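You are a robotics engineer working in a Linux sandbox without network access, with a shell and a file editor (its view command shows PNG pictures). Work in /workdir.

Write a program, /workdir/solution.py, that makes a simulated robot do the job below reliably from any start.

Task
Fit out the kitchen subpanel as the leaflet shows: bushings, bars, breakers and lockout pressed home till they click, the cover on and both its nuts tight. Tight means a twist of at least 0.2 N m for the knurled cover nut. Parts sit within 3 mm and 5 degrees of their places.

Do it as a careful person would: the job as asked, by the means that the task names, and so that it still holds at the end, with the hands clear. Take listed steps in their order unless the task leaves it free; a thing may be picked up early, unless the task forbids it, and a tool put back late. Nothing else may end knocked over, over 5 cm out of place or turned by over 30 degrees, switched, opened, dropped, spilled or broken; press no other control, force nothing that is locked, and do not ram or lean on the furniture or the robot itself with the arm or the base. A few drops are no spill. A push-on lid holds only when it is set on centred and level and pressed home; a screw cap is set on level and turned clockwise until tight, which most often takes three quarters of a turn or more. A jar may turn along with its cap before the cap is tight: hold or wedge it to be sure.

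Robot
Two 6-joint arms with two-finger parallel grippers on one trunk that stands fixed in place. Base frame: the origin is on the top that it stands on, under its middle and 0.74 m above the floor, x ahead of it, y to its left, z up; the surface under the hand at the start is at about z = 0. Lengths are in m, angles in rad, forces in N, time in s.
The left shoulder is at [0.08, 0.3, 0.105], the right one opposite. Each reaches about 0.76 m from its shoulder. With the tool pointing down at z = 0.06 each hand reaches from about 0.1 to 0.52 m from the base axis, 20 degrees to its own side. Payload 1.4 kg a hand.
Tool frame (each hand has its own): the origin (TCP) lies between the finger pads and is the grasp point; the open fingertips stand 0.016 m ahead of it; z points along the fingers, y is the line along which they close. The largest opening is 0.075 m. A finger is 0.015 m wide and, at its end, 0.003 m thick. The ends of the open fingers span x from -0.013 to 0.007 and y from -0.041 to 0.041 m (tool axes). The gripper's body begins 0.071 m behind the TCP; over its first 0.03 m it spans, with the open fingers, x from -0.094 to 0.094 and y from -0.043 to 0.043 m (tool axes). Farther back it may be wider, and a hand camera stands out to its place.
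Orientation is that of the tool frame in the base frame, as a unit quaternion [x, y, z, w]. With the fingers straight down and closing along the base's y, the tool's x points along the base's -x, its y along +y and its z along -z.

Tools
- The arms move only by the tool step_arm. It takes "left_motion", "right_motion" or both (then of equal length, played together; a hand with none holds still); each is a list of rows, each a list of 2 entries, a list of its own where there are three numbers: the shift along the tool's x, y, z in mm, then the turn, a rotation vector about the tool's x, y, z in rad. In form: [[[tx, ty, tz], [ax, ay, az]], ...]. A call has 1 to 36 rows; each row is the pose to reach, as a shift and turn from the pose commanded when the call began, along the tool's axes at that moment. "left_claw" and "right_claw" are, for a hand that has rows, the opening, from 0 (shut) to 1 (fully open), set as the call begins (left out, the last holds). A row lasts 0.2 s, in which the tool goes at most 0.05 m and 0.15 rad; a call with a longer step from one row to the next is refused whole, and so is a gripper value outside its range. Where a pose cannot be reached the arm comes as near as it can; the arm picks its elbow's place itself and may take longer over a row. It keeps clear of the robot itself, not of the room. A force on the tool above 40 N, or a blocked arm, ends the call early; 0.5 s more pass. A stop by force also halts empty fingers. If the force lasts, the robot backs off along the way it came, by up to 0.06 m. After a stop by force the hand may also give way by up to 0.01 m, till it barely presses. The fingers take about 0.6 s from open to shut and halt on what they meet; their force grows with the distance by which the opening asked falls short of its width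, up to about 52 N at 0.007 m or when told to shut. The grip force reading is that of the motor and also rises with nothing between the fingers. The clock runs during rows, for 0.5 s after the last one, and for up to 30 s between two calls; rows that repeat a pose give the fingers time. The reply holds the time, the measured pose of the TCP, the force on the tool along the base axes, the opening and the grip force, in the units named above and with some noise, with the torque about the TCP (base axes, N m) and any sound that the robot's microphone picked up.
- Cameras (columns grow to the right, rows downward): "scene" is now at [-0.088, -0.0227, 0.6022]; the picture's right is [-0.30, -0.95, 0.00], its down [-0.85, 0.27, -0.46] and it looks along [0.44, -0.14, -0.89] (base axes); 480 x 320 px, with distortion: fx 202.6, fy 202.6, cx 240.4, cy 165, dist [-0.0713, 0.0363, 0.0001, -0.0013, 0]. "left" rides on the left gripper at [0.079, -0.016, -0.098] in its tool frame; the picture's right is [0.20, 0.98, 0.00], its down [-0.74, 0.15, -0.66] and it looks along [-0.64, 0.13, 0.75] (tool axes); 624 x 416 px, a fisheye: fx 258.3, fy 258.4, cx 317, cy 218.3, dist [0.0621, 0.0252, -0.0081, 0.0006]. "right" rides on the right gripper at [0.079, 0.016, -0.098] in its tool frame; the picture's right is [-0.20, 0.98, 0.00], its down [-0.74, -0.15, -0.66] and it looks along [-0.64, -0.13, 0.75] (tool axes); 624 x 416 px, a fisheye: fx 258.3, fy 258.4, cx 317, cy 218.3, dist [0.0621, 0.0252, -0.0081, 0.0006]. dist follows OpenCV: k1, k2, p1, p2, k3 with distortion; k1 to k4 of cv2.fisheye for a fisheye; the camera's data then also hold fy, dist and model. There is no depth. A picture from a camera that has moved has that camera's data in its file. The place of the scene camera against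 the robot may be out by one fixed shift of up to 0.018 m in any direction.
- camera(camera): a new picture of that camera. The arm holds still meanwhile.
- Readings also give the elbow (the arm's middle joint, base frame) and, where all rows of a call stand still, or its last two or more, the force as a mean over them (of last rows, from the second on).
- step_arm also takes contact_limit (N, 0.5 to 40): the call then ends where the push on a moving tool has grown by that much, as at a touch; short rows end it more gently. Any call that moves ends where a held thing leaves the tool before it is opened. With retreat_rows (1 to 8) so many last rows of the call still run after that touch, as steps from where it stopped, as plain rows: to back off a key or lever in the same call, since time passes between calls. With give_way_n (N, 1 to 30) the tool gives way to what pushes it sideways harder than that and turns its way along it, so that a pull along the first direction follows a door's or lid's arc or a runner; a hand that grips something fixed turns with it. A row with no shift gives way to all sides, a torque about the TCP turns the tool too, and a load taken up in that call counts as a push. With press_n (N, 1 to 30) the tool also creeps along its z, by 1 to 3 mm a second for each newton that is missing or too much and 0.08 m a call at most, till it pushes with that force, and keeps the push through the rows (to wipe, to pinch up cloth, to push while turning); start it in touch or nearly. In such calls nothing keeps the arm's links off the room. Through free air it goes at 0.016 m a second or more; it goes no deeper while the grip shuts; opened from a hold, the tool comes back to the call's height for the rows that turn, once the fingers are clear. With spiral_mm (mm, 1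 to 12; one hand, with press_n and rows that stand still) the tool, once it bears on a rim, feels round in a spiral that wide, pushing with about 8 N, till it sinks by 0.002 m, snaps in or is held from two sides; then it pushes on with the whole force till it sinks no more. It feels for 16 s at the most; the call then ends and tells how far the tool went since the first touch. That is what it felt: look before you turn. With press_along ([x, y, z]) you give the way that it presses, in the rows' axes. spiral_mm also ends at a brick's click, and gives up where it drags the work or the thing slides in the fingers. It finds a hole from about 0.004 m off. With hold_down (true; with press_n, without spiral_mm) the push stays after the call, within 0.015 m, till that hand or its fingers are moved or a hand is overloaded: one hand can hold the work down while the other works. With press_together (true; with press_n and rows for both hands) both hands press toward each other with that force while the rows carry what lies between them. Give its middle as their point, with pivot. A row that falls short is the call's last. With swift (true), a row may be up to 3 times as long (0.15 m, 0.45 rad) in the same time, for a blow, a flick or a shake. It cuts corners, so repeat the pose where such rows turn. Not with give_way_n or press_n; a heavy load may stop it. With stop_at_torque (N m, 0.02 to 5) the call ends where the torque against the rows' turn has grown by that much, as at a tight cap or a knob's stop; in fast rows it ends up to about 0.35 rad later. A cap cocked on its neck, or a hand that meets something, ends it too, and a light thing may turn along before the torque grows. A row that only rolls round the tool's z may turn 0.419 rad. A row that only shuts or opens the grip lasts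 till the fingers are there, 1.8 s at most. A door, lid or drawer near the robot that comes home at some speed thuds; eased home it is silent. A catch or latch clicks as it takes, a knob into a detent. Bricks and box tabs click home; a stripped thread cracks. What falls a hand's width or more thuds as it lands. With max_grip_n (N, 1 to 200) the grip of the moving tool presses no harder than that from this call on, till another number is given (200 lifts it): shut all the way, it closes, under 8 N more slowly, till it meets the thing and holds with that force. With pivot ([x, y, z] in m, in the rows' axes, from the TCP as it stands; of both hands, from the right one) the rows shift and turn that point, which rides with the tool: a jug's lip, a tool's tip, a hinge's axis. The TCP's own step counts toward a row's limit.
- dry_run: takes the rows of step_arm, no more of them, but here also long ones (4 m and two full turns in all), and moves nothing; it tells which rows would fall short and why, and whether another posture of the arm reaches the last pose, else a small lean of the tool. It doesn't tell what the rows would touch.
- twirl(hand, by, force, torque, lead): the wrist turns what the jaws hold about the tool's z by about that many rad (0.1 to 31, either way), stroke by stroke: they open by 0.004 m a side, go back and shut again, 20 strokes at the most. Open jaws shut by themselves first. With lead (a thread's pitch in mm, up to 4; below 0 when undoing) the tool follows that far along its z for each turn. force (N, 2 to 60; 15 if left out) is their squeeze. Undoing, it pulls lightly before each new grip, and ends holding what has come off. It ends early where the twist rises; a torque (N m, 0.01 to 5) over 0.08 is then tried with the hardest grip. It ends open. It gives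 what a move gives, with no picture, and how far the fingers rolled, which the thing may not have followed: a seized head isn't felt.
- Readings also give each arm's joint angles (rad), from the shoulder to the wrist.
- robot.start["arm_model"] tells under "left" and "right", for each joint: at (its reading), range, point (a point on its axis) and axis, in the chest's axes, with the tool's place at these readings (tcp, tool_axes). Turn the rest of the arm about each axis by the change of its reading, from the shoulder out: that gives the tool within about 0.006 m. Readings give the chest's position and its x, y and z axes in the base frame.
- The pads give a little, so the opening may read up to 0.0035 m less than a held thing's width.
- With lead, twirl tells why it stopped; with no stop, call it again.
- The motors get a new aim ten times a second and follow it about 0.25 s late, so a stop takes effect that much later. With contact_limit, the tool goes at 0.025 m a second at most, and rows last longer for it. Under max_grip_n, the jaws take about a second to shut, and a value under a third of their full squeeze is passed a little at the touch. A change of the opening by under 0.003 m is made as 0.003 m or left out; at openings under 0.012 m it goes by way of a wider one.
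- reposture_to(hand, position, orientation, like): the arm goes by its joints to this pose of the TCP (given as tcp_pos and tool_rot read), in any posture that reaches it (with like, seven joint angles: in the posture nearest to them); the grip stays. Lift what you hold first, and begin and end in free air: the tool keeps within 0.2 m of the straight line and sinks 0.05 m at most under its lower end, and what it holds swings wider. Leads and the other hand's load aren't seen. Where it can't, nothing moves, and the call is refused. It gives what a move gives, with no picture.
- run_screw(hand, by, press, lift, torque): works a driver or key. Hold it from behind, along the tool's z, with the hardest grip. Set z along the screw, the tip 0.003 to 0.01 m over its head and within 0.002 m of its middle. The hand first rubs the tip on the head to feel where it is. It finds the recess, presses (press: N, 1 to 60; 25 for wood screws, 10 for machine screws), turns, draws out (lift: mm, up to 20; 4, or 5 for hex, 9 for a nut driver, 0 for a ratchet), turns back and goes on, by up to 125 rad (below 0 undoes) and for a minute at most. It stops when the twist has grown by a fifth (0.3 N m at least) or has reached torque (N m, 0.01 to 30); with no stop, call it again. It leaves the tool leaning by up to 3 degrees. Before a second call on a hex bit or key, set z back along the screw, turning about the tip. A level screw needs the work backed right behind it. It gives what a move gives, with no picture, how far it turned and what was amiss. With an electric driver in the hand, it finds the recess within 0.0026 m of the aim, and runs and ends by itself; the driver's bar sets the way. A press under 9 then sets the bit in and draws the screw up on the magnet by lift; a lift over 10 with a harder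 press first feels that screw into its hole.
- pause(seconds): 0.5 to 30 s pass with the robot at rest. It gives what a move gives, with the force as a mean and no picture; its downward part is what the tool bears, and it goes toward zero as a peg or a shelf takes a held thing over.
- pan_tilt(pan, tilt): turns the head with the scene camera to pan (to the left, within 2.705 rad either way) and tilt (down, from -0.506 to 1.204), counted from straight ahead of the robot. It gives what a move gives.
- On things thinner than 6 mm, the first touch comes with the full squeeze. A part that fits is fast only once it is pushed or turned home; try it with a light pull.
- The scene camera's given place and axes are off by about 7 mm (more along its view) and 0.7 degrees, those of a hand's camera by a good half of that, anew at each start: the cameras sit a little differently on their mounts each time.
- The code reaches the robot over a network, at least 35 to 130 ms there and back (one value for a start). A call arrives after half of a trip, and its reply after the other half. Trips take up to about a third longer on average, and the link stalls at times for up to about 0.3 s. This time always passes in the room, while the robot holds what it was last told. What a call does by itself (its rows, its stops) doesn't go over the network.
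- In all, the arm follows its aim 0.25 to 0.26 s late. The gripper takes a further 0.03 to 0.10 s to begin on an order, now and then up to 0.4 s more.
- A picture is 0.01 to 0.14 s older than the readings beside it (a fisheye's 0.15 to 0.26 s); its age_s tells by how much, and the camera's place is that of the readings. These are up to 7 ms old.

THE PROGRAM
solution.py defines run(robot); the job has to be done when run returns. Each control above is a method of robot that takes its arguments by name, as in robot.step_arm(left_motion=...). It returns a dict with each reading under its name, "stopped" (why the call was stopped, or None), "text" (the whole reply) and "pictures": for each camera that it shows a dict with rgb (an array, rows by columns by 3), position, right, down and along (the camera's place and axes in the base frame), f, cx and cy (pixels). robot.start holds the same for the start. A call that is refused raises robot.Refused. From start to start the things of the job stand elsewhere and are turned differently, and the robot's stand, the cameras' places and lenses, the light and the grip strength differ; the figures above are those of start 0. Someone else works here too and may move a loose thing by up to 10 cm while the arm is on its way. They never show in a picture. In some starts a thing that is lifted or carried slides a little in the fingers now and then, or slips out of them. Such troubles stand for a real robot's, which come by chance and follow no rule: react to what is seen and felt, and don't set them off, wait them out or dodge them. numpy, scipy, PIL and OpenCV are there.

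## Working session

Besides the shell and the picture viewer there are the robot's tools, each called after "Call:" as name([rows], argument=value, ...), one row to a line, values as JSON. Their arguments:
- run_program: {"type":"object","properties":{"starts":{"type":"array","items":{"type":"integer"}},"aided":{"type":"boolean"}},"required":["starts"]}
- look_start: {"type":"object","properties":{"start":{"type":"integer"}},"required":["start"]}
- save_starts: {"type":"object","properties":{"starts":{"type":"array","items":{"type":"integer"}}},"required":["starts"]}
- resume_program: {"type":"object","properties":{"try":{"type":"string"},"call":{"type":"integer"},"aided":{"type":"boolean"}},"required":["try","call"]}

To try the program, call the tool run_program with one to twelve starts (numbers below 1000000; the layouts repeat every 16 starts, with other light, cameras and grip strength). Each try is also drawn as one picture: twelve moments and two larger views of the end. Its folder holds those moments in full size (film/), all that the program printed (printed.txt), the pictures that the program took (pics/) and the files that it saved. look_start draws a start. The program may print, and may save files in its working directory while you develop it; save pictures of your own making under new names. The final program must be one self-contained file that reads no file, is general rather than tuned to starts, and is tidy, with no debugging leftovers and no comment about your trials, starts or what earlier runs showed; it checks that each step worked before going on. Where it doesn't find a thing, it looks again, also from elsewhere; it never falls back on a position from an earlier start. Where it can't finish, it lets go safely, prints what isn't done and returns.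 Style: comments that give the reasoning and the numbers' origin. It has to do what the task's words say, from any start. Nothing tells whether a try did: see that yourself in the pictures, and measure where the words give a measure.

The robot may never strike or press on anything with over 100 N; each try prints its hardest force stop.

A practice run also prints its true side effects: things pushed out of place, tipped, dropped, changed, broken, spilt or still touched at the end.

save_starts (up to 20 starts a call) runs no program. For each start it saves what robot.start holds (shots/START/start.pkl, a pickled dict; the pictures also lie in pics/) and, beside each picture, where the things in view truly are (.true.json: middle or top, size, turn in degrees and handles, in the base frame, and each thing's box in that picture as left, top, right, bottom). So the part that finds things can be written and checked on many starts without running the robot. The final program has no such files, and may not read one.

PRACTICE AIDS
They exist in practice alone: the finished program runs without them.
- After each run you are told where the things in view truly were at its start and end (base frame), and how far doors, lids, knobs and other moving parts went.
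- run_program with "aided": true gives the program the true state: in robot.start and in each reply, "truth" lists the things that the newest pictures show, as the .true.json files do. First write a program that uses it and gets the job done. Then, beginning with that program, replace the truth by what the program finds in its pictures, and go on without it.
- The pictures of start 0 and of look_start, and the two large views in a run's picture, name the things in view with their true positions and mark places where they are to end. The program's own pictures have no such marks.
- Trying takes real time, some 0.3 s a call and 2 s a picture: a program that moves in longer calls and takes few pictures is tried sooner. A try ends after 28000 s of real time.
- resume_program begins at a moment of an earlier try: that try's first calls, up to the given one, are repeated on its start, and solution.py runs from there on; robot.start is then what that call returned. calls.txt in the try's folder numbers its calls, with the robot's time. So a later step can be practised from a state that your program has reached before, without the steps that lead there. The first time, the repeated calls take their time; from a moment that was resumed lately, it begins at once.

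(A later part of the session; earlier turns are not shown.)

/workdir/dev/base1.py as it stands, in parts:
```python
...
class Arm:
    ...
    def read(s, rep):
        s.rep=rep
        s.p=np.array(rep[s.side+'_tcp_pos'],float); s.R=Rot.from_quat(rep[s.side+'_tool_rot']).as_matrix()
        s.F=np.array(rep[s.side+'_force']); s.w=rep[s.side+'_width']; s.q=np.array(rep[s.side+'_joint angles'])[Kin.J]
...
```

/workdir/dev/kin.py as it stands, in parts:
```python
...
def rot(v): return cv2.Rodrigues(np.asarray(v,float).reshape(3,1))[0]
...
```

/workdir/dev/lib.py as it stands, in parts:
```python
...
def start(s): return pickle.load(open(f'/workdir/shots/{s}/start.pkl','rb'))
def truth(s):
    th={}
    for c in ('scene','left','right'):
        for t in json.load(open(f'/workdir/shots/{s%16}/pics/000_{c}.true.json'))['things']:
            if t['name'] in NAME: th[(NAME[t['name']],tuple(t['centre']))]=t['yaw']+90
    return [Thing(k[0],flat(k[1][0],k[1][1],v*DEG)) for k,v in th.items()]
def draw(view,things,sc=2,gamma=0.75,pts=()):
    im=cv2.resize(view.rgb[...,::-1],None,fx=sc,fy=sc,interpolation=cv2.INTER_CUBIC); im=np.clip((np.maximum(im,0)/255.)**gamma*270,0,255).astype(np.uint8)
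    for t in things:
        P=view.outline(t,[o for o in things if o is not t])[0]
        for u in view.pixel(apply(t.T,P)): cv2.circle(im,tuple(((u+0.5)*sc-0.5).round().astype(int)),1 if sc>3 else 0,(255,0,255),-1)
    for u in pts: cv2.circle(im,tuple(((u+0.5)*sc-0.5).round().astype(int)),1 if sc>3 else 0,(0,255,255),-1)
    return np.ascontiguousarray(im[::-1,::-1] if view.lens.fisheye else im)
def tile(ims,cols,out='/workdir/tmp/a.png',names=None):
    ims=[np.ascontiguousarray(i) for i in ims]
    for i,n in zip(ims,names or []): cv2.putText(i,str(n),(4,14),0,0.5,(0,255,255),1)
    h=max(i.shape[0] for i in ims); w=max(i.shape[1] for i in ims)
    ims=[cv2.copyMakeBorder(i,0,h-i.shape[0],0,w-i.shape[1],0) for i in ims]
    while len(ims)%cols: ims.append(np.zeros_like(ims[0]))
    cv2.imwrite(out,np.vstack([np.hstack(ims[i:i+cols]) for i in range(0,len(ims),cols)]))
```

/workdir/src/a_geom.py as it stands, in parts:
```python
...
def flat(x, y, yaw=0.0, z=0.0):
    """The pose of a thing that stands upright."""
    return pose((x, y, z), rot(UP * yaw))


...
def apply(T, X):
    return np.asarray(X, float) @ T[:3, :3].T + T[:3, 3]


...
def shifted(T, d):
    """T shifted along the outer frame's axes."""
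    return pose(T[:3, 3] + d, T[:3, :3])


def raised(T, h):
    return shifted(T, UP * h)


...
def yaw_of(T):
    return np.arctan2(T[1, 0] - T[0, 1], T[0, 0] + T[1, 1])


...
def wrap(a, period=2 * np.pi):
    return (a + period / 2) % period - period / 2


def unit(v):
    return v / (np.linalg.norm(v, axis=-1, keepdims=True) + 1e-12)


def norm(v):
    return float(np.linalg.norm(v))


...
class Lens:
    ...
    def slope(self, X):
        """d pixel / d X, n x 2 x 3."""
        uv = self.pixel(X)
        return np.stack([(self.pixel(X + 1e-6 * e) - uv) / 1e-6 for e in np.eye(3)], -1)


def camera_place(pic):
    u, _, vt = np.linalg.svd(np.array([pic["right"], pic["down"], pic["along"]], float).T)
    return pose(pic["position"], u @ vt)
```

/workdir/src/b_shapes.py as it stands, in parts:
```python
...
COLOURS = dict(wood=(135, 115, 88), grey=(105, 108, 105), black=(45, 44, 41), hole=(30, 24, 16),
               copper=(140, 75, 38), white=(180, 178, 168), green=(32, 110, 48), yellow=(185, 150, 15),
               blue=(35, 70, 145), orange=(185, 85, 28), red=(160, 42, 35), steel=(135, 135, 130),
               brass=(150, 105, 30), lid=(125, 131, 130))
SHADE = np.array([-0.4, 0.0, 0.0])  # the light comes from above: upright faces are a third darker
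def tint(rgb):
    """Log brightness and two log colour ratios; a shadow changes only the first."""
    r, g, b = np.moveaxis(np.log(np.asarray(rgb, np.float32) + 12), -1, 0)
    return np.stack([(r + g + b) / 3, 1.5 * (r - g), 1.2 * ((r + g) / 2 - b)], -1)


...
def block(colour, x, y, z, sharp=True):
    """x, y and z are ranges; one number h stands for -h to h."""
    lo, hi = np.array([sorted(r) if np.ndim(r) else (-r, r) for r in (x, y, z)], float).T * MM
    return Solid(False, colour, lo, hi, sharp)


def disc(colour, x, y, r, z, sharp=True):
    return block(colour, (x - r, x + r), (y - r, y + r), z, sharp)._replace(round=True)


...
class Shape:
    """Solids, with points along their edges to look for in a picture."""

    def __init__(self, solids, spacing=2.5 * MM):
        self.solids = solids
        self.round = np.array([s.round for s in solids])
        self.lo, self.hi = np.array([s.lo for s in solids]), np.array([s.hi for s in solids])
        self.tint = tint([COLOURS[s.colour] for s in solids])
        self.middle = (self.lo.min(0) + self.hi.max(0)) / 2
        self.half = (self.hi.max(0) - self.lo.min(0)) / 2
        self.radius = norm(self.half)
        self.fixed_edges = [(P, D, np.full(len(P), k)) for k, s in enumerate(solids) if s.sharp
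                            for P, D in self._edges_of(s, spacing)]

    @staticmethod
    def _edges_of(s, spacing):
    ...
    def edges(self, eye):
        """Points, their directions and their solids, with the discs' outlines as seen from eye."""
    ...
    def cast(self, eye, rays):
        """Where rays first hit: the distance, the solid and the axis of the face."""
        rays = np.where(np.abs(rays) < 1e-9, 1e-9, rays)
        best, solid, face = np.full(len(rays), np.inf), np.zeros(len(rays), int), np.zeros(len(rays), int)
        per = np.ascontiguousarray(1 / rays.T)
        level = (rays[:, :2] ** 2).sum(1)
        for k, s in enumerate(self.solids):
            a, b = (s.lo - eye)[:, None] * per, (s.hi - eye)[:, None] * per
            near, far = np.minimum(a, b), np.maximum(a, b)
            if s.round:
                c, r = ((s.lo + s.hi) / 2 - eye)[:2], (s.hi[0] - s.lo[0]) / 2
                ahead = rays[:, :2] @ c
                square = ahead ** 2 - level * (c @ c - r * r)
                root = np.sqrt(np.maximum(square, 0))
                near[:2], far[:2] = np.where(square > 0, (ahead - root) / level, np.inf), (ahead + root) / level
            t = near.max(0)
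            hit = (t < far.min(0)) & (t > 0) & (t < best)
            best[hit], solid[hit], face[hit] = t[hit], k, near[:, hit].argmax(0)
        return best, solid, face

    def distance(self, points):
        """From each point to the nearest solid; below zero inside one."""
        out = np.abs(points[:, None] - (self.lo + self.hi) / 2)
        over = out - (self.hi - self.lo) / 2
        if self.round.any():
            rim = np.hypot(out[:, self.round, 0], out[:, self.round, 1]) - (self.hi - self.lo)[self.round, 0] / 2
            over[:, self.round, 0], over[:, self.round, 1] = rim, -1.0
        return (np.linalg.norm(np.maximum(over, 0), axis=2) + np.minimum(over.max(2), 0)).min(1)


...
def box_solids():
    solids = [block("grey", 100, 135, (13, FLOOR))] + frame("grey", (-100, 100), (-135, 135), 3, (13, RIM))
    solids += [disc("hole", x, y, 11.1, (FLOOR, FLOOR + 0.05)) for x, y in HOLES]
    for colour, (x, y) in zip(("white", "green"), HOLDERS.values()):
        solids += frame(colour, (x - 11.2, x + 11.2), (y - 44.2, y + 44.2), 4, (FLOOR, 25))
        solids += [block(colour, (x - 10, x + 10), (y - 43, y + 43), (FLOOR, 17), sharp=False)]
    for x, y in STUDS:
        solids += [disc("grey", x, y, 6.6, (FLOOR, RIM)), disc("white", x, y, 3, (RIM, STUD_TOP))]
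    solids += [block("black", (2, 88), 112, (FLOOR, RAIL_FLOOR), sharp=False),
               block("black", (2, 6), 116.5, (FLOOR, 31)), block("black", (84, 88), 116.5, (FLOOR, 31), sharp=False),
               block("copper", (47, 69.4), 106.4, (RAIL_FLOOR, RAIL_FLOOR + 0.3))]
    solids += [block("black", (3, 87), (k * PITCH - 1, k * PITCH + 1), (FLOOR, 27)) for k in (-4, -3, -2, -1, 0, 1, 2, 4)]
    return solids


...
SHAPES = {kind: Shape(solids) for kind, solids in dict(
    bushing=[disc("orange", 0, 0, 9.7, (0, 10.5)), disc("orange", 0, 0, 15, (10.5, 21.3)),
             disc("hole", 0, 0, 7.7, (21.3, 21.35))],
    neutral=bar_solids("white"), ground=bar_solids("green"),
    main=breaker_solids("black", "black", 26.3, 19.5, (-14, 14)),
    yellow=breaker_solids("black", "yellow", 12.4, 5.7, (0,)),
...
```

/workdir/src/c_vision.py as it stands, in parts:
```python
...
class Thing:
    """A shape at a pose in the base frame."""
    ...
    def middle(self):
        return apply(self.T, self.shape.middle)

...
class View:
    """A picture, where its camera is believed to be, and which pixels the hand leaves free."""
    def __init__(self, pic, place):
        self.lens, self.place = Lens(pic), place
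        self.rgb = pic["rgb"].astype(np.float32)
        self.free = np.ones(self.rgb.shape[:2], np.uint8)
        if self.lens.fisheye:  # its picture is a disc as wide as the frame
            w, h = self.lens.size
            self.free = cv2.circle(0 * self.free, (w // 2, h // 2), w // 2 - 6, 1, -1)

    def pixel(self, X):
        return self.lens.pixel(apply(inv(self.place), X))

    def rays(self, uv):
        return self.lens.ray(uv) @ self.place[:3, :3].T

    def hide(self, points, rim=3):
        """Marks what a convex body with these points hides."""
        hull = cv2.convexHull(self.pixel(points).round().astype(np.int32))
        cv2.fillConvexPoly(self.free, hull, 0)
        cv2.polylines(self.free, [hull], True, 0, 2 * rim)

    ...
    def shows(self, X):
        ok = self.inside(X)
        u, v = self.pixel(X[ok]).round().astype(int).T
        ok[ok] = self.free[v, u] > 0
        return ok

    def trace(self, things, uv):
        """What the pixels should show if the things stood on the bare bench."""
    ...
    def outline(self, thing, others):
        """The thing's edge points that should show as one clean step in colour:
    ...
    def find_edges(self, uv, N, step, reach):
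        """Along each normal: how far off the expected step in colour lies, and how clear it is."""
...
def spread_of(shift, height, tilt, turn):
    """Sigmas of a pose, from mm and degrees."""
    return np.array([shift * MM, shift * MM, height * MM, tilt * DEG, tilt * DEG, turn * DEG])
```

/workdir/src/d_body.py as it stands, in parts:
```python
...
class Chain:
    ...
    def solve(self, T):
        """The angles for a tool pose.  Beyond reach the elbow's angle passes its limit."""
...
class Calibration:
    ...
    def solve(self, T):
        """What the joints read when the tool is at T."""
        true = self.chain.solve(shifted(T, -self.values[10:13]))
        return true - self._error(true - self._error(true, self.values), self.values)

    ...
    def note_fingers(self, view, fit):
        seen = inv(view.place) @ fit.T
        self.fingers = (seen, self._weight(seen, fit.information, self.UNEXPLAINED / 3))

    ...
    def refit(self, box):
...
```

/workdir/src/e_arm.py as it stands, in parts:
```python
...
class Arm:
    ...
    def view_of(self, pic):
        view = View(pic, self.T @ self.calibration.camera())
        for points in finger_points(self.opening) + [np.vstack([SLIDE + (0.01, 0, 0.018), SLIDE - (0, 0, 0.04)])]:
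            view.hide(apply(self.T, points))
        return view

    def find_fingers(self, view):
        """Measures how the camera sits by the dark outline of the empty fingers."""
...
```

View /workdir/tmp/a.png

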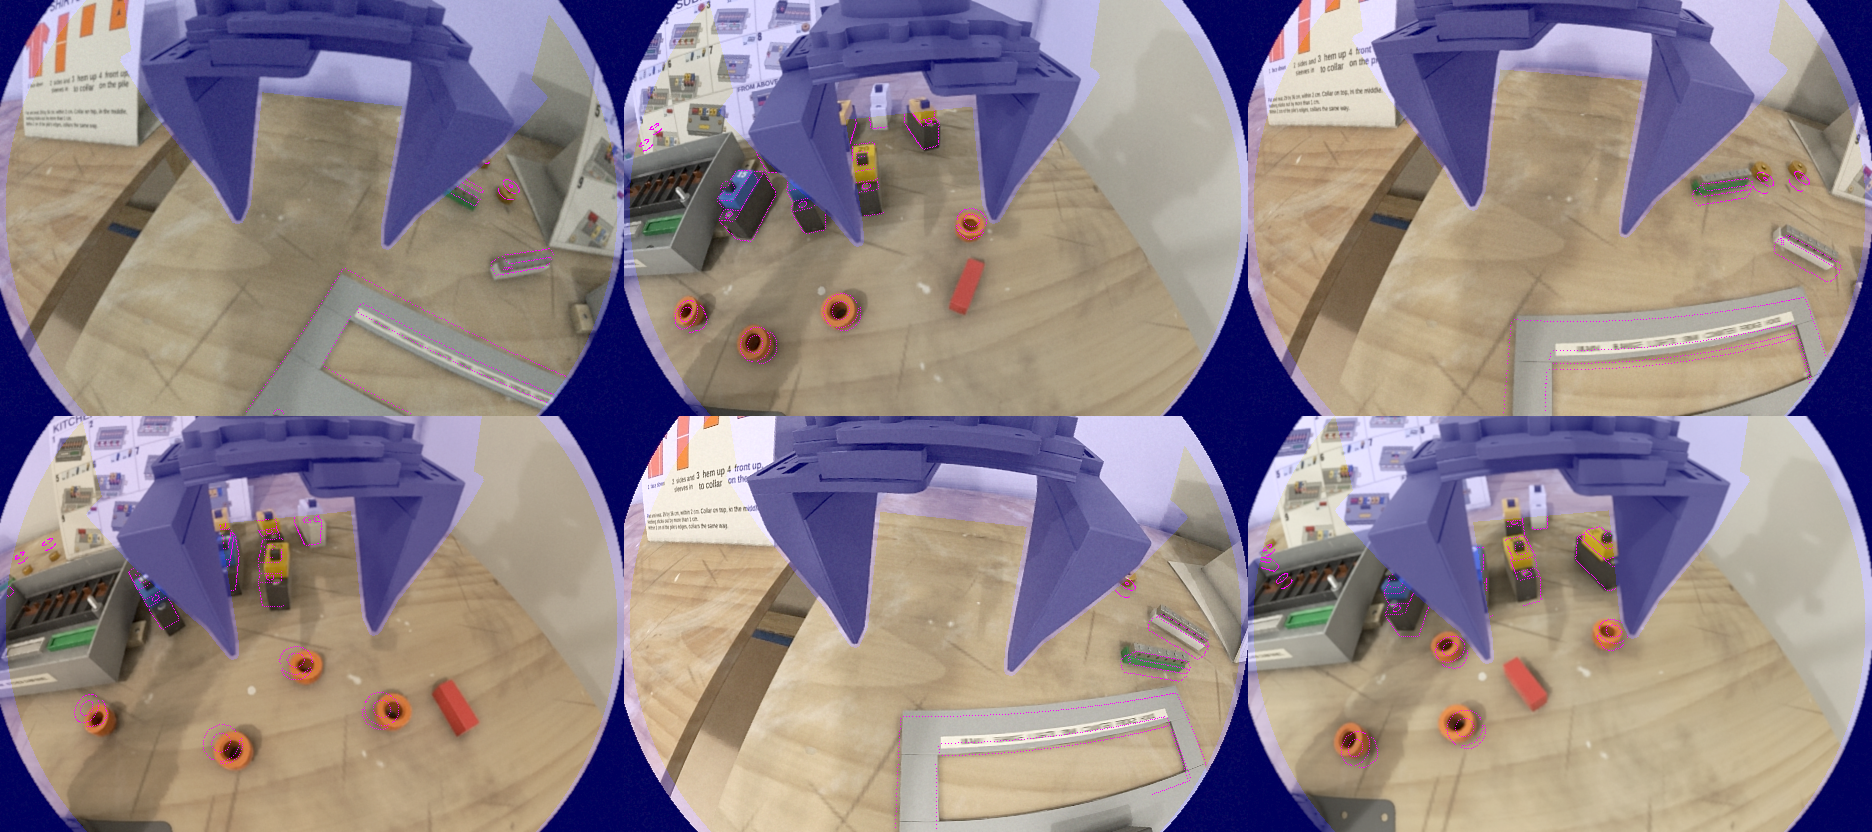

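```bash
cd /workdir; python - <<'E'
import re
s=open('src/b_shapes.py').read()
s=s.replace('''    """Solids, with points along their edges to look for in a picture."""

    def __init__(self, solids, spacing=2.5 * MM):
        self.solids = solids
''','''    """Solids, with points along their edges to look for in a picture.
    With `slant`, the whole leans back by that much x for each z."""

    def __init__(self, solids, spacing=2.5 * MM, slant=0.0):
        self.solids = solids
        self.lean, self.unlean = (np.eye(3) + np.outer(UP, (s, 0, 0)) for s in (slant, -slant))
''')
s=s.replace('''        self.middle = (self.lo.min(0) + self.hi.max(0)) / 2
        self.half = (self.hi.max(0) - self.lo.min(0)) / 2
        self.radius = norm(self.half)
        self.fixed_edges = [(P, D, np.full(len(P), k)) for k, s in enumerate(solids) if s.sharp
                            for P, D in self._edges_of(s, spacing)]
''','''        lo, hi = (self.lo @ self.lean).min(0), (self.hi @ self.lean).max(0)
        self.middle, self.half, self.radius = (lo + hi) / 2, (hi - lo) / 2, norm(hi - lo) / 2
        self.fixed_edges = [(P @ self.lean, unit(D @ self.lean), np.full(len(P), k))
                            for k, s in enumerate(solids) if s.sharp for P, D in self._edges_of(s, spacing)]
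''')
s=s.replace('''        rays = np.where(np.abs(rays) < 1e-9, 1e-9, rays)
''','''        eye, rays = eye @ self.unlean, rays @ self.unlean + 1e-12
''')
s=s.replace('''        out = np.abs(points[:, None] - (self.lo + self.hi) / 2)
''','''        out = np.abs((points @ self.unlean)[:, None] - (self.lo + self.hi) / 2)
''')
s=s.replace('''        return (np.linalg.norm(np.maximum(over, 0), axis=2) + np.minimum(over.max(2), 0)).min(1)
''','''        over[..., 0] /= norm(self.lean[2])
        return (np.linalg.norm(np.maximum(over, 0), axis=2) + np.minimum(over.max(2), 0)).min(1)
''')
s=s.replace("lid=(125, 131, 130))","lid=(125, 131, 130), paper=(215, 212, 195), card=(130, 128, 116))")
s=s.replace('''    solids += [disc("hole", x, y, 11.1''','''    solids += [block("wood", (x - 14, x + 14), 162, (0, 12), sharp=False) for x in (-65, 65)]
    solids += [disc("hole", x, y, 11.1''')
s+='''# The leaflet stands on a plate, its origin in the middle of its lower edge, with a prop behind it.
SHAPES["leaflet"] = Shape([block("paper", (0, 5), 200, (0, 255)), block("card", (5, 175), 200, (0, 2)),
                           block("card", (5, 60), 150, (2, 120), sharp=False)], 8 * MM, slant=0.57)
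'''
open('src/b_shapes.py','w').write(s)
s=open('src/c_vision.py').read()
s=s.replace('''            w, h = self.lens.size
            self.free = cv2.circle(0 * self.free, (w // 2, h // 2), w // 2 - 6, 1, -1)''','''            self.free = cv2.circle(0 * self.free, self.lens.c.round().astype(int), self.lens.size[0] // 2 - 6, 1, -1)''')
open('src/c_vision.py','w').write(s)
E
cat > dev/t2.py <<'E'
exec(open('/workdir/dev/lib.py').read())
log=pickle.load(open('/workdir/runs/005_start0/log.pkl','rb')); G,OB,CT,X=pickle.load(open('/workdir/tmp/geo.pkl','rb'))
class R: start=start(0)
arms={s:Arm(R,s) for s in ('left','right')}
for side,a in arms.items():
    v,f=a.find_fingers(a.view_of(R.start['pictures'][side])); a.calibration.note_fingers(v,f); a.calibration.refit(None)
views=[]
for e,C in zip(log,CT):
    v=arms[e['side']].view_of(e['pic']); v.place=raised(C,0.0007); views.append(v)
things=[Thing(o[0],flat(*o[1:])) for o in OB]
def shape(p): return Shape([block("paper", (0, p[4]), p[0], (0, p[1])), block("card", (p[4], p[3]), p[0], (0, 2)),block("card", (5, 60), 150, (2, 120), sharp=False)], 8 * MM, slant=p[2]/100)
p=np.array([200,255,57,175,5,510,-210,0.]); 
for reach in (12,10,8,6,4,3,2):
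    H=np.diag(1/np.array([5,10,5,10,1,10,10,3.])**2); g=np.zeros(8); sh=[]
    L=Thing('leaflet',flat(p[5]*MM,p[6]*MM,p[7]*DEG),shape(p))
    for v in views:
        P,N,step,w=v.outline(L,things)
        if len(P)<10: continue
        off,cl=v.find_edges(v.pixel(apply(L.T,P)),N,step,reach)
        U=P@L.shape.unlean; Xc=apply(inv(v.place)@L.T,P); A=np.einsum('na,nak->nk',N,v.lens.slope(Xc))@(inv(v.place)@L.T)[:3,:3]
        J=np.c_[A[:,1]*U[:,1]/p[0], (A@L.shape.lean[2])*U[:,2]/p[1], A[:,0]*U[:,2]/100, A[:,0]*(U[:,0]>0.01)*U[:,0]/p[3], A[:,0]*(abs(U[:,0]-p[4]*MM)<1e-5)*MM, (A@L.T[:3,:3].T)[:,:2]*MM, np.cross(P,A)[:,2]*DEG]
        w=w*cl/(1+(off/(0.4*reach))**2)**2; H+=(J.T*w)@J; g+=J.T@(w*off); sh.append(np.mean((abs(off)<1)&(cl>0.25)))
    p+=np.linalg.solve(H,g); print(p,np.mean(sh))
tile([draw(views[i],things+[L],1.5) for i in (16,28,36,40,42,39)],2)
E
python dev/t2.py
```

```text
[ 201.925  254.654   59.083  185.793    6.067  505.646 -210.041    0.148] 0.04584794203856234
[ 203.947  253.902   60.42   189.238    3.     503.082 -208.361   -0.604] 0.19332888022198572
[ 205.209  252.679   60.333  189.99     1.36   502.377 -207.752   -0.968] 0.4322209879267247
[ 205.882  252.167   60.029  190.22     0.841  502.309 -207.533   -1.015] 0.5353027665831602
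[ 206.225  251.861   60.05   190.294    0.495  502.314 -207.275   -0.995] 0.5090440477592136
[ 206.439  251.66    60.319  190.301    0.373  502.315 -207.056   -0.956] 0.5145016298166643
[ 206.575  251.446   60.537  190.293    0.184  502.302 -206.886   -0.943] 0.5724676437830698
```

View /workdir/tmp/a.png

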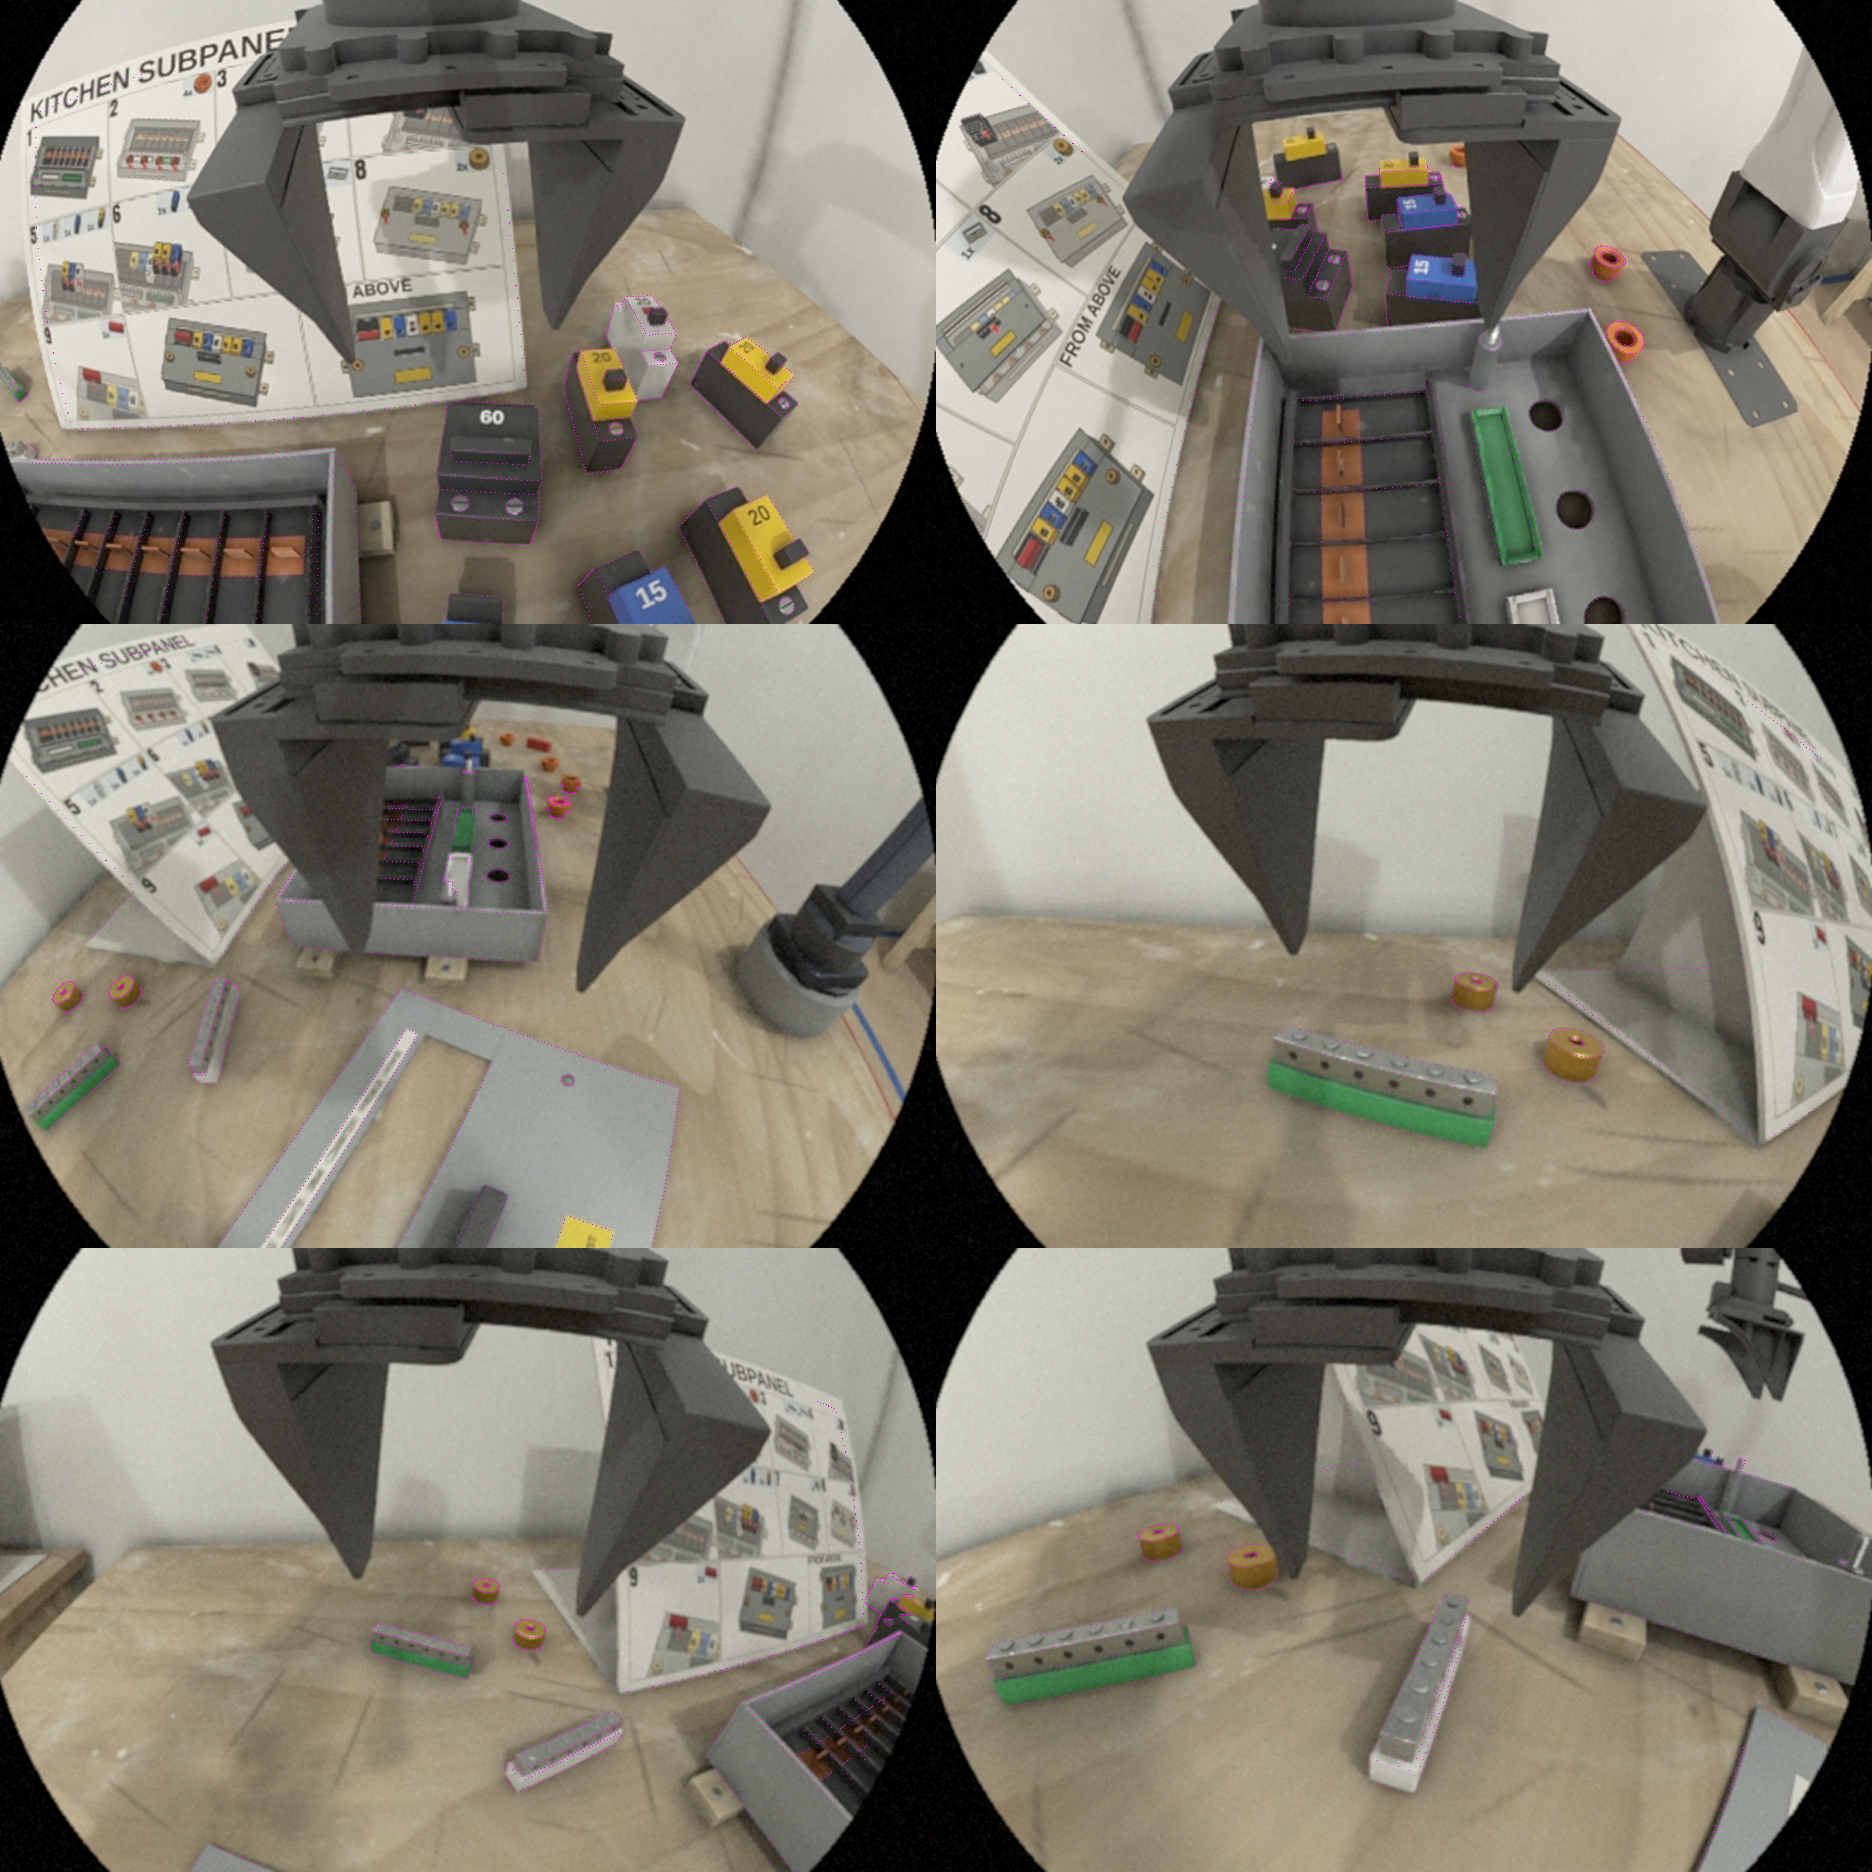

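```bash
cd /workdir; sed -i 's/p=np.array(\[200,255,57,175,5,510,-210,0.\])/p=np.array([209,282,58,190,3,503,-208,-1.])/; s/\[5,10,5,10,1,10,10,3.\]/[5,10,5,10,0.01,10,10,3.]/' dev/t2.py; cat >> dev/t2.py <<'E'
box=[t for t in things if t.kind=='box'][0]
def bp(i,u,v,z):
    uv=np.array([[623-(u%936+0.5)/1.5+0.5,415-(v%624+0.5)/1.5+0.5]]); r=views[i].rays(uv)[0]; e=views[i].place[:3,3]; return apply(inv(box.T),e+r*(z-e[2])/r[2])*1000
for a in ((36,298,970),(36,333,972),(36,427,980),(36,466,980),(16,395,505),(16,398,550),(39,1580,1640),(39,1643,1650)): print(bp(*a,0.012))
for a in ((28,1641,252),(28,1682,250),(28,1797,410),(28,1752,425)): print(apply(box.T,bp(*a,0.0)/1000))
for a in ((36,738,950),(36,800,1035),(36,870,990)): print(apply(box.T,bp(*a,0.0)/1000))
for a in ((42,0,1660),(42,130,1550),(42,500,1545),(16,690,210),(16,900,390),(40,970,915)): print('edge',apply(box.T,bp(*a,0.0)/1000))
E
python dev/t2.py
```

```text
[ 208.694  260.633   56.633  190.886    2.997  502.254 -205.868   -1.128] 0.45650441392583463
[ 209.223  256.569   55.383  190.691    2.995  502.206 -204.714   -1.103] 0.4992404975560606
[ 209.904  255.673   53.925  190.616    2.993  502.236 -203.836   -1.002] 0.5968183993553958
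[ 210.177  255.621   52.958  190.57     2.992  502.254 -203.44    -0.932] 0.6572736015394874
[ 210.29   255.874   52.488  190.527    2.991  502.28  -203.235   -0.915] 0.6640959000091566
[ 210.352  256.084   52.181  190.519    2.991  502.296 -203.109   -0.915] 0.6868805123652363
[ 210.364  256.165   51.97   190.523    2.991  502.305 -203.052   -0.919] 0.6944190918527746
[ 85.262 158.66   12.   ]
[ 55.773 157.398  12.   ]
[-17.584 157.897  12.   ]
[-46.12  155.556  12.   ]
[  86.176 -158.563   12.   ]
[  58.246 -157.999   12.   ]
[ 89.08  168.508  12.   ]
[ 61.561 160.396  12.   ]
[ 0.089 -0.4    0.   ]
[ 0.031 -0.4    0.   ]
[ 0.029 -0.202  0.   ]
[ 0.089 -0.203  0.   ]
[ 0.029 -0.05  -0.   ]
[0.007 0.045 0.   ]
[-0.123  0.     0.   ]
edge [0.564 0.521 0.   ]
edge [0.779 0.495 0.   ]
edge [0.767 0.016 0.   ]
edge [ 0.779 -0.795  0.   ]
edge [ 0.38  -0.784  0.   ]
edge [0.779 0.484 0.   ]
```

```bash
cd /workdir; python - <<'E'
s=open('src/b_shapes.py').read()
s=s.replace('''[block("wood", (x - 14, x + 14), 162, (0, 12), sharp=False) for x in (-65, 65)]''','''[block("wood", x, 159, (0, 12), sharp=False) for x in ((-46, -17), (57, 86))]''')
s=s.replace('''Shape([block("paper", (0, 5), 200, (0, 255)), block("card", (5, 175), 200, (0, 2)),
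                           block("card", (5, 60), 150, (2, 120), sharp=False)], 8 * MM, slant=0.57)''','''Shape([block("paper", (0, 3), 210, (0, 259)), block("card", (3, 190), 210, (0, 2)),
                           block("card", (3, 90), 160, (2, 130), sharp=False)], 8 * MM, slant=0.52)''')
open('src/b_shapes.py','w').write(s)
E
cat > src/c_vision2.py <<'E'


# ----------------------------------------------------------------------------
# Finding: patches of a thing's colour give places to try; there its whole
# colouring is matched for a rough pose, which the edge fit then has to confirm.
# ----------------------------------------------------------------------------

BENCH = np.array([(0.0, -0.79), (0.78, 0.5)])  # the bench top ahead of the robot: least and greatest x, y

# For each kind: the colour that gives it away, that patch's middle and width (mm), the angle after
# which it looks the same (degrees), and how far its middle may be from where the patch seems to be.
Mark = namedtuple("Mark", "colour middle width period span")
MARKS = dict(box=Mark("green", (-30, -52, 22), 30, 360, 30), cover=Mark("yellow", (-68, 0, 3), 30, 360, 24),
             bushing=Mark("orange", (0, 0, 16), 26, 0, 9), nut=Mark("brass", (0, 0, 9), 22, 0, 9),
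             neutral=Mark("white", (0, 0, 10), 14, 180, 33), ground=Mark("green", (0, 0, 8), 14, 180, 33),
             lockout=Mark("red", (0, 0, 14), 20, 180, 21), main=Mark("black", (0, 0, 40), 50, 360, 30),
             yellow=Mark("yellow", (0, 0, 51), 24, 360, 21), blue=Mark("blue", (0, 0, 51), 24, 360, 21),
             white=Mark("white", (0, 0, 40), 28, 360, 30))


def grid(xs, ys):
    return np.stack(np.meshgrid(xs, ys, indexing="ij"), -1).reshape(-1, 2)


def on_bench(xy):
    return ((xy >= BENCH[0]) & (xy <= BENCH[1])).all(-1)


class Finder:
    """Looks for things in one view."""

    def __init__(self, view):
        self.view, self.maps = view, {}
        # Brightness and colour cast differ from picture to picture; the bench's wood is the standard.
        rgb = cv2.GaussianBlur(view.rgb, (0, 0), 0.7)
        spots = np.c_[grid(*np.linspace(*BENCH, 90).T), np.zeros(90 * 90)]
        u, v = view.pixel(spots[view.shows(spots)]).round().astype(int).T
        wood = rgb[v, u][np.linalg.norm((tint(rgb[v, u]) - tint(COLOURS["wood"]))[:, 1:], axis=1) < 0.22]
        self.tint = tint(rgb * (np.divide(COLOURS["wood"], np.median(wood, axis=0)) if len(wood) > 50 else 1))

    def likeness(self, colour):
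        """From 0 to 1 for each pixel: how well it passes for that material, lit or in shade."""
        if colour not in self.maps:
            shades = tint(np.outer((1.3, 1.0, 0.75, 0.55), COLOURS[colour]))
            sigma = np.r_[0.2, np.full(2, 0.08 + 0.11 * norm(shades[1, 1:]))].astype(np.float32)
            self.maps[colour] = np.exp(-0.5 * np.min([(((self.tint - s) / sigma) ** 2).sum(2) for s in shades], 0))
        return self.maps[colour]

    def evidence(self, colour, X):
        """For each point: up to 1 where it shows in that colour, down to -1 where bare wood shows, 0 if hidden."""
        if ("evidence", colour) not in self.maps:
            own = self.likeness(colour)
            wood = self.likeness("wood")
            self.maps["evidence", colour] = (own - 0.3 * (1 - own) - 0.7 * wood * (1 - own)) * self.view.free
        uv = self.view.pixel(X).astype(np.float32)
        return cv2.remap(self.maps["evidence", colour], uv, None, cv2.INTER_LINEAR, borderValue=0)

    def patches(self, kind, others, most=6):
        """Middles of the clearest patches of the kind's colour that none of the other things explains."""
        mark, cell = MARKS[kind], 4 * MM
        xs, ys = (np.arange(a, b, cell) for a, b in BENCH.T)
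        X = np.c_[grid(xs, ys), np.full(len(xs) * len(ys), mark.middle[2] * MM)]
        level = np.zeros(len(X), np.float32)
        seen = np.flatnonzero(self.view.shows(X))
        uv = self.view.pixel(X[seen])
        u, v = uv.round().astype(int).T
        level[seen] = self.likeness(mark.colour)[v, u] * (1 - 0.7 * self.likeness("wood")[v, u])
        coloured = level[seen] > 0.15
        if coloured.any():
            level[seen[coloured]] *= self.view.trace(others, uv[coloured]).thing < 0
        level = cv2.GaussianBlur(level.reshape(len(xs), len(ys)), (0, 0), 0.35 * mark.width * MM / cell).ravel()
        found = []
        while len(found) < most and level.max() > 0.17:
            found.append(X[level.argmax()])
            level[np.linalg.norm(X - found[-1], axis=1) < (mark.span + mark.width / 2) * MM] = 0
        return found

    def pattern(self, thing, others):
        """Points on the thing's visible skin and just outside its outline, in its own axes, by colour."""
        view, eye = self.view, self.view.place[:3, 3]
        uv = view.pixel(apply(thing.T, thing.shape.edges(UP)[0]))
        cell = max(1.0, np.sqrt(np.ptp(uv, axis=0).prod() / (3000 if thing.shape.radius > 0.1 else 350)))
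        us, vs = (np.arange(a - 2.5 * cell, b + 2.5 * cell, cell) for a, b in zip(uv.min(0), uv.max(0)))
        uv = grid(us, vs)
        hits, clear = view.trace([thing] + others, uv), view.trace([thing], uv).thing < 0
        skin = hits.thing == 0
        ring = clear & (hits.thing < 0) & (cv2.dilate(np.uint8(skin).reshape(len(us), -1), np.ones((5, 5))).ravel() > 0)
        depth = np.where(skin, hits.depth, norm(thing.middle - eye))
        P = apply(inv(thing.T), eye + view.rays(uv) * depth[:, None])
        colours = np.array([s.colour for s in thing.shape.solids])[hits.solid]
        return {c: P[skin & (colours == c)] for c in set(colours[skin])}, P[ring]

    def match(self, thing, others, shifts, key):
        """How well the thing's colouring fits at each level shift of its pose, from -1 to 1."""
        skin, ring = self.pattern(thing, others)
        if key not in skin:
            return np.full(len(shifts), -1.0)
        total, weights = 0, 0
        for colour, P in skin.items():  # a small patch of its own colour tells more than its size
            weight = np.sqrt(len(P)) * (2 if colour == key else 1)
            total += weight * self.evidence(colour, apply(thing.T, P[::1 + len(P) // 150]) + shifts[:, None]).mean(1)
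            weights += weight
        if len(ring) == 0:
            return total / weights
        spill = self.evidence(key, apply(thing.T, ring[::1 + len(ring) // 150]) + shifts[:, None])
        return total / weights - 0.7 * np.maximum(spill, 0).mean(1)

    def poses_at(self, kind, patch, others, turns=None):
        """The likeliest upright poses, each with its match, of a thing whose mark is near that patch."""
        mark = MARKS[kind]
        steps = np.linspace(-1, 1, 11) * mark.span * MM
        shifts = np.c_[grid(steps, steps), np.zeros(len(steps) ** 2)]
        found = []
        for yaw in np.arange(-mark.period / 2, mark.period / 2 + 1e-3 * (not mark.period), 12) * DEG if turns is None else turns:
            T = flat(*(patch - rot(UP * yaw) @ mark.middle * MM)[:2], yaw)
            scores = self.match(Thing(kind, T), others, shifts, mark.colour)
            found.append((scores.max(), shifted(T, shifts[scores.argmax()])))
        best = []
        for score, T in sorted(found, key=lambda f: -f[0]):
            if all(abs(wrap(yaw_of(T) - yaw_of(other), mark.period * DEG)) > 20 * DEG for _, other in best):
                best.append((score, T))
        return [(score, T) for score, T in best[:3] if score > best[0][0] - 0.15]

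    def leaflet(self, box):
        """The leaflet stands behind the box: its pale lower margin, with wood before and beside it."""
        slant = SHAPES["leaflet"].lean
        edge = [(0, y, z) for y in np.linspace(-0.2, 0.2, 30) for z in (0.003, 0.009)]
        sides = [(0, y, z) for y in (-0.207, -0.2, 0.2, 0.207) for z in np.linspace(0.01, 0.25, 14)]
        around = [(x, y, 0) for y in np.linspace(-0.22, 0.22, 30) for x in (-0.006, -0.018)]
        around += [(0, y, z) for y in (-0.23, -0.217, 0.217, 0.23) for z in np.linspace(0.0, 0.1, 12)]
        places = apply(box.T, np.c_[grid(np.arange(0.11, 0.31, 0.005), np.arange(-0.2, 0.12, 0.006)), np.zeros(40 * 54)])
        hidden = copy.copy(self.view)
        hidden.free = self.view.free.copy()
        hidden.hide(apply(box.T, box.shape.edges(UP)[0]), 1)
        paper = (self.likeness("paper") * (self.tint[..., 0] > tint(COLOURS["wood"])[0]) - self.likeness("wood")) * hidden.free
        best = (-np.inf, None)
        for yaw in yaw_of(box.T) + np.arange(-25, 26, 2.5) * DEG:
            inner, outer = (cv2.remap(paper, self.view.pixel(np.array(P) @ slant @ rot(UP * yaw).T + places[:, None])
                                      .astype(np.float32), None, cv2.INTER_LINEAR).mean(1) for P in (edge + sides, around))
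            k = (inner - outer).argmax()
            best = max(best, (inner[k] - outer[k], flat(*places[k, :2], yaw)), key=lambda b: b[0])
        return best
E
cat > dev/t3.py <<'E'
exec(open('/workdir/dev/lib.py').read())
ims=[]
for s in range(16):
    t0=time.time()
    p=start(s)['pictures']['scene']; v=View(p,camera_place(p)); F=Finder(v); th=[]
    for kind in ('box','cover'):
        c=[(sc,T) for patch in F.patches(kind,th,3) for sc,T in F.poses_at(kind,patch,th,np.arange(-36,37,6)*DEG)]
        c.sort(key=lambda a:-a[0]); f=v.fit(Thing(kind,c[0][1]),th,spread_of(15,2,0.7,5),(4,3,2,2)); th.append(Thing(kind,f.T))
        print(s,kind,[round(float(a[0]),2) for a in c][:4],c[0][1][:2,3],f.T[:3,3],round(yaw_of(f.T)/DEG,1),round(f.share,2),f.count,end=' | ')
        if kind=='box':
            sc,T=F.leaflet(th[0]); f=v.fit(Thing('leaflet',T),th,spread_of(10,1,0.3,3),(3,2,2)); th.append(Thing('leaflet',f.T)); print('leaf',round(sc,2),(T[:2,3]-th[0].T[:2,3]),(f.T[:2,3]-th[0].T[:2,3]),round(yaw_of(f.T)/DEG,1),round(f.share,2),end=' | ')
    print([t.T[:2,3]-th[-1].T[:2,3] for t in truth(s) if t.kind=='cover'],round(time.time()-t0,1))
    ims.append(draw(v,th,2)[:420,150:850])
tile(ims[:12],3)
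E
python dev/t3.py
```

```text
Traceback (most recent call last):
  File "/workdir/dev/t3.py", line 8, in <module>
    c.sort(key=lambda a:-a[0]); f=v.fit(Thing(kind,c[0][1]),th,spread_of(15,2,0.7,5),(4,3,2,2)); th.append(Thing(kind,f.T))
                                                   ~^^^
IndexError: list index out of range
```

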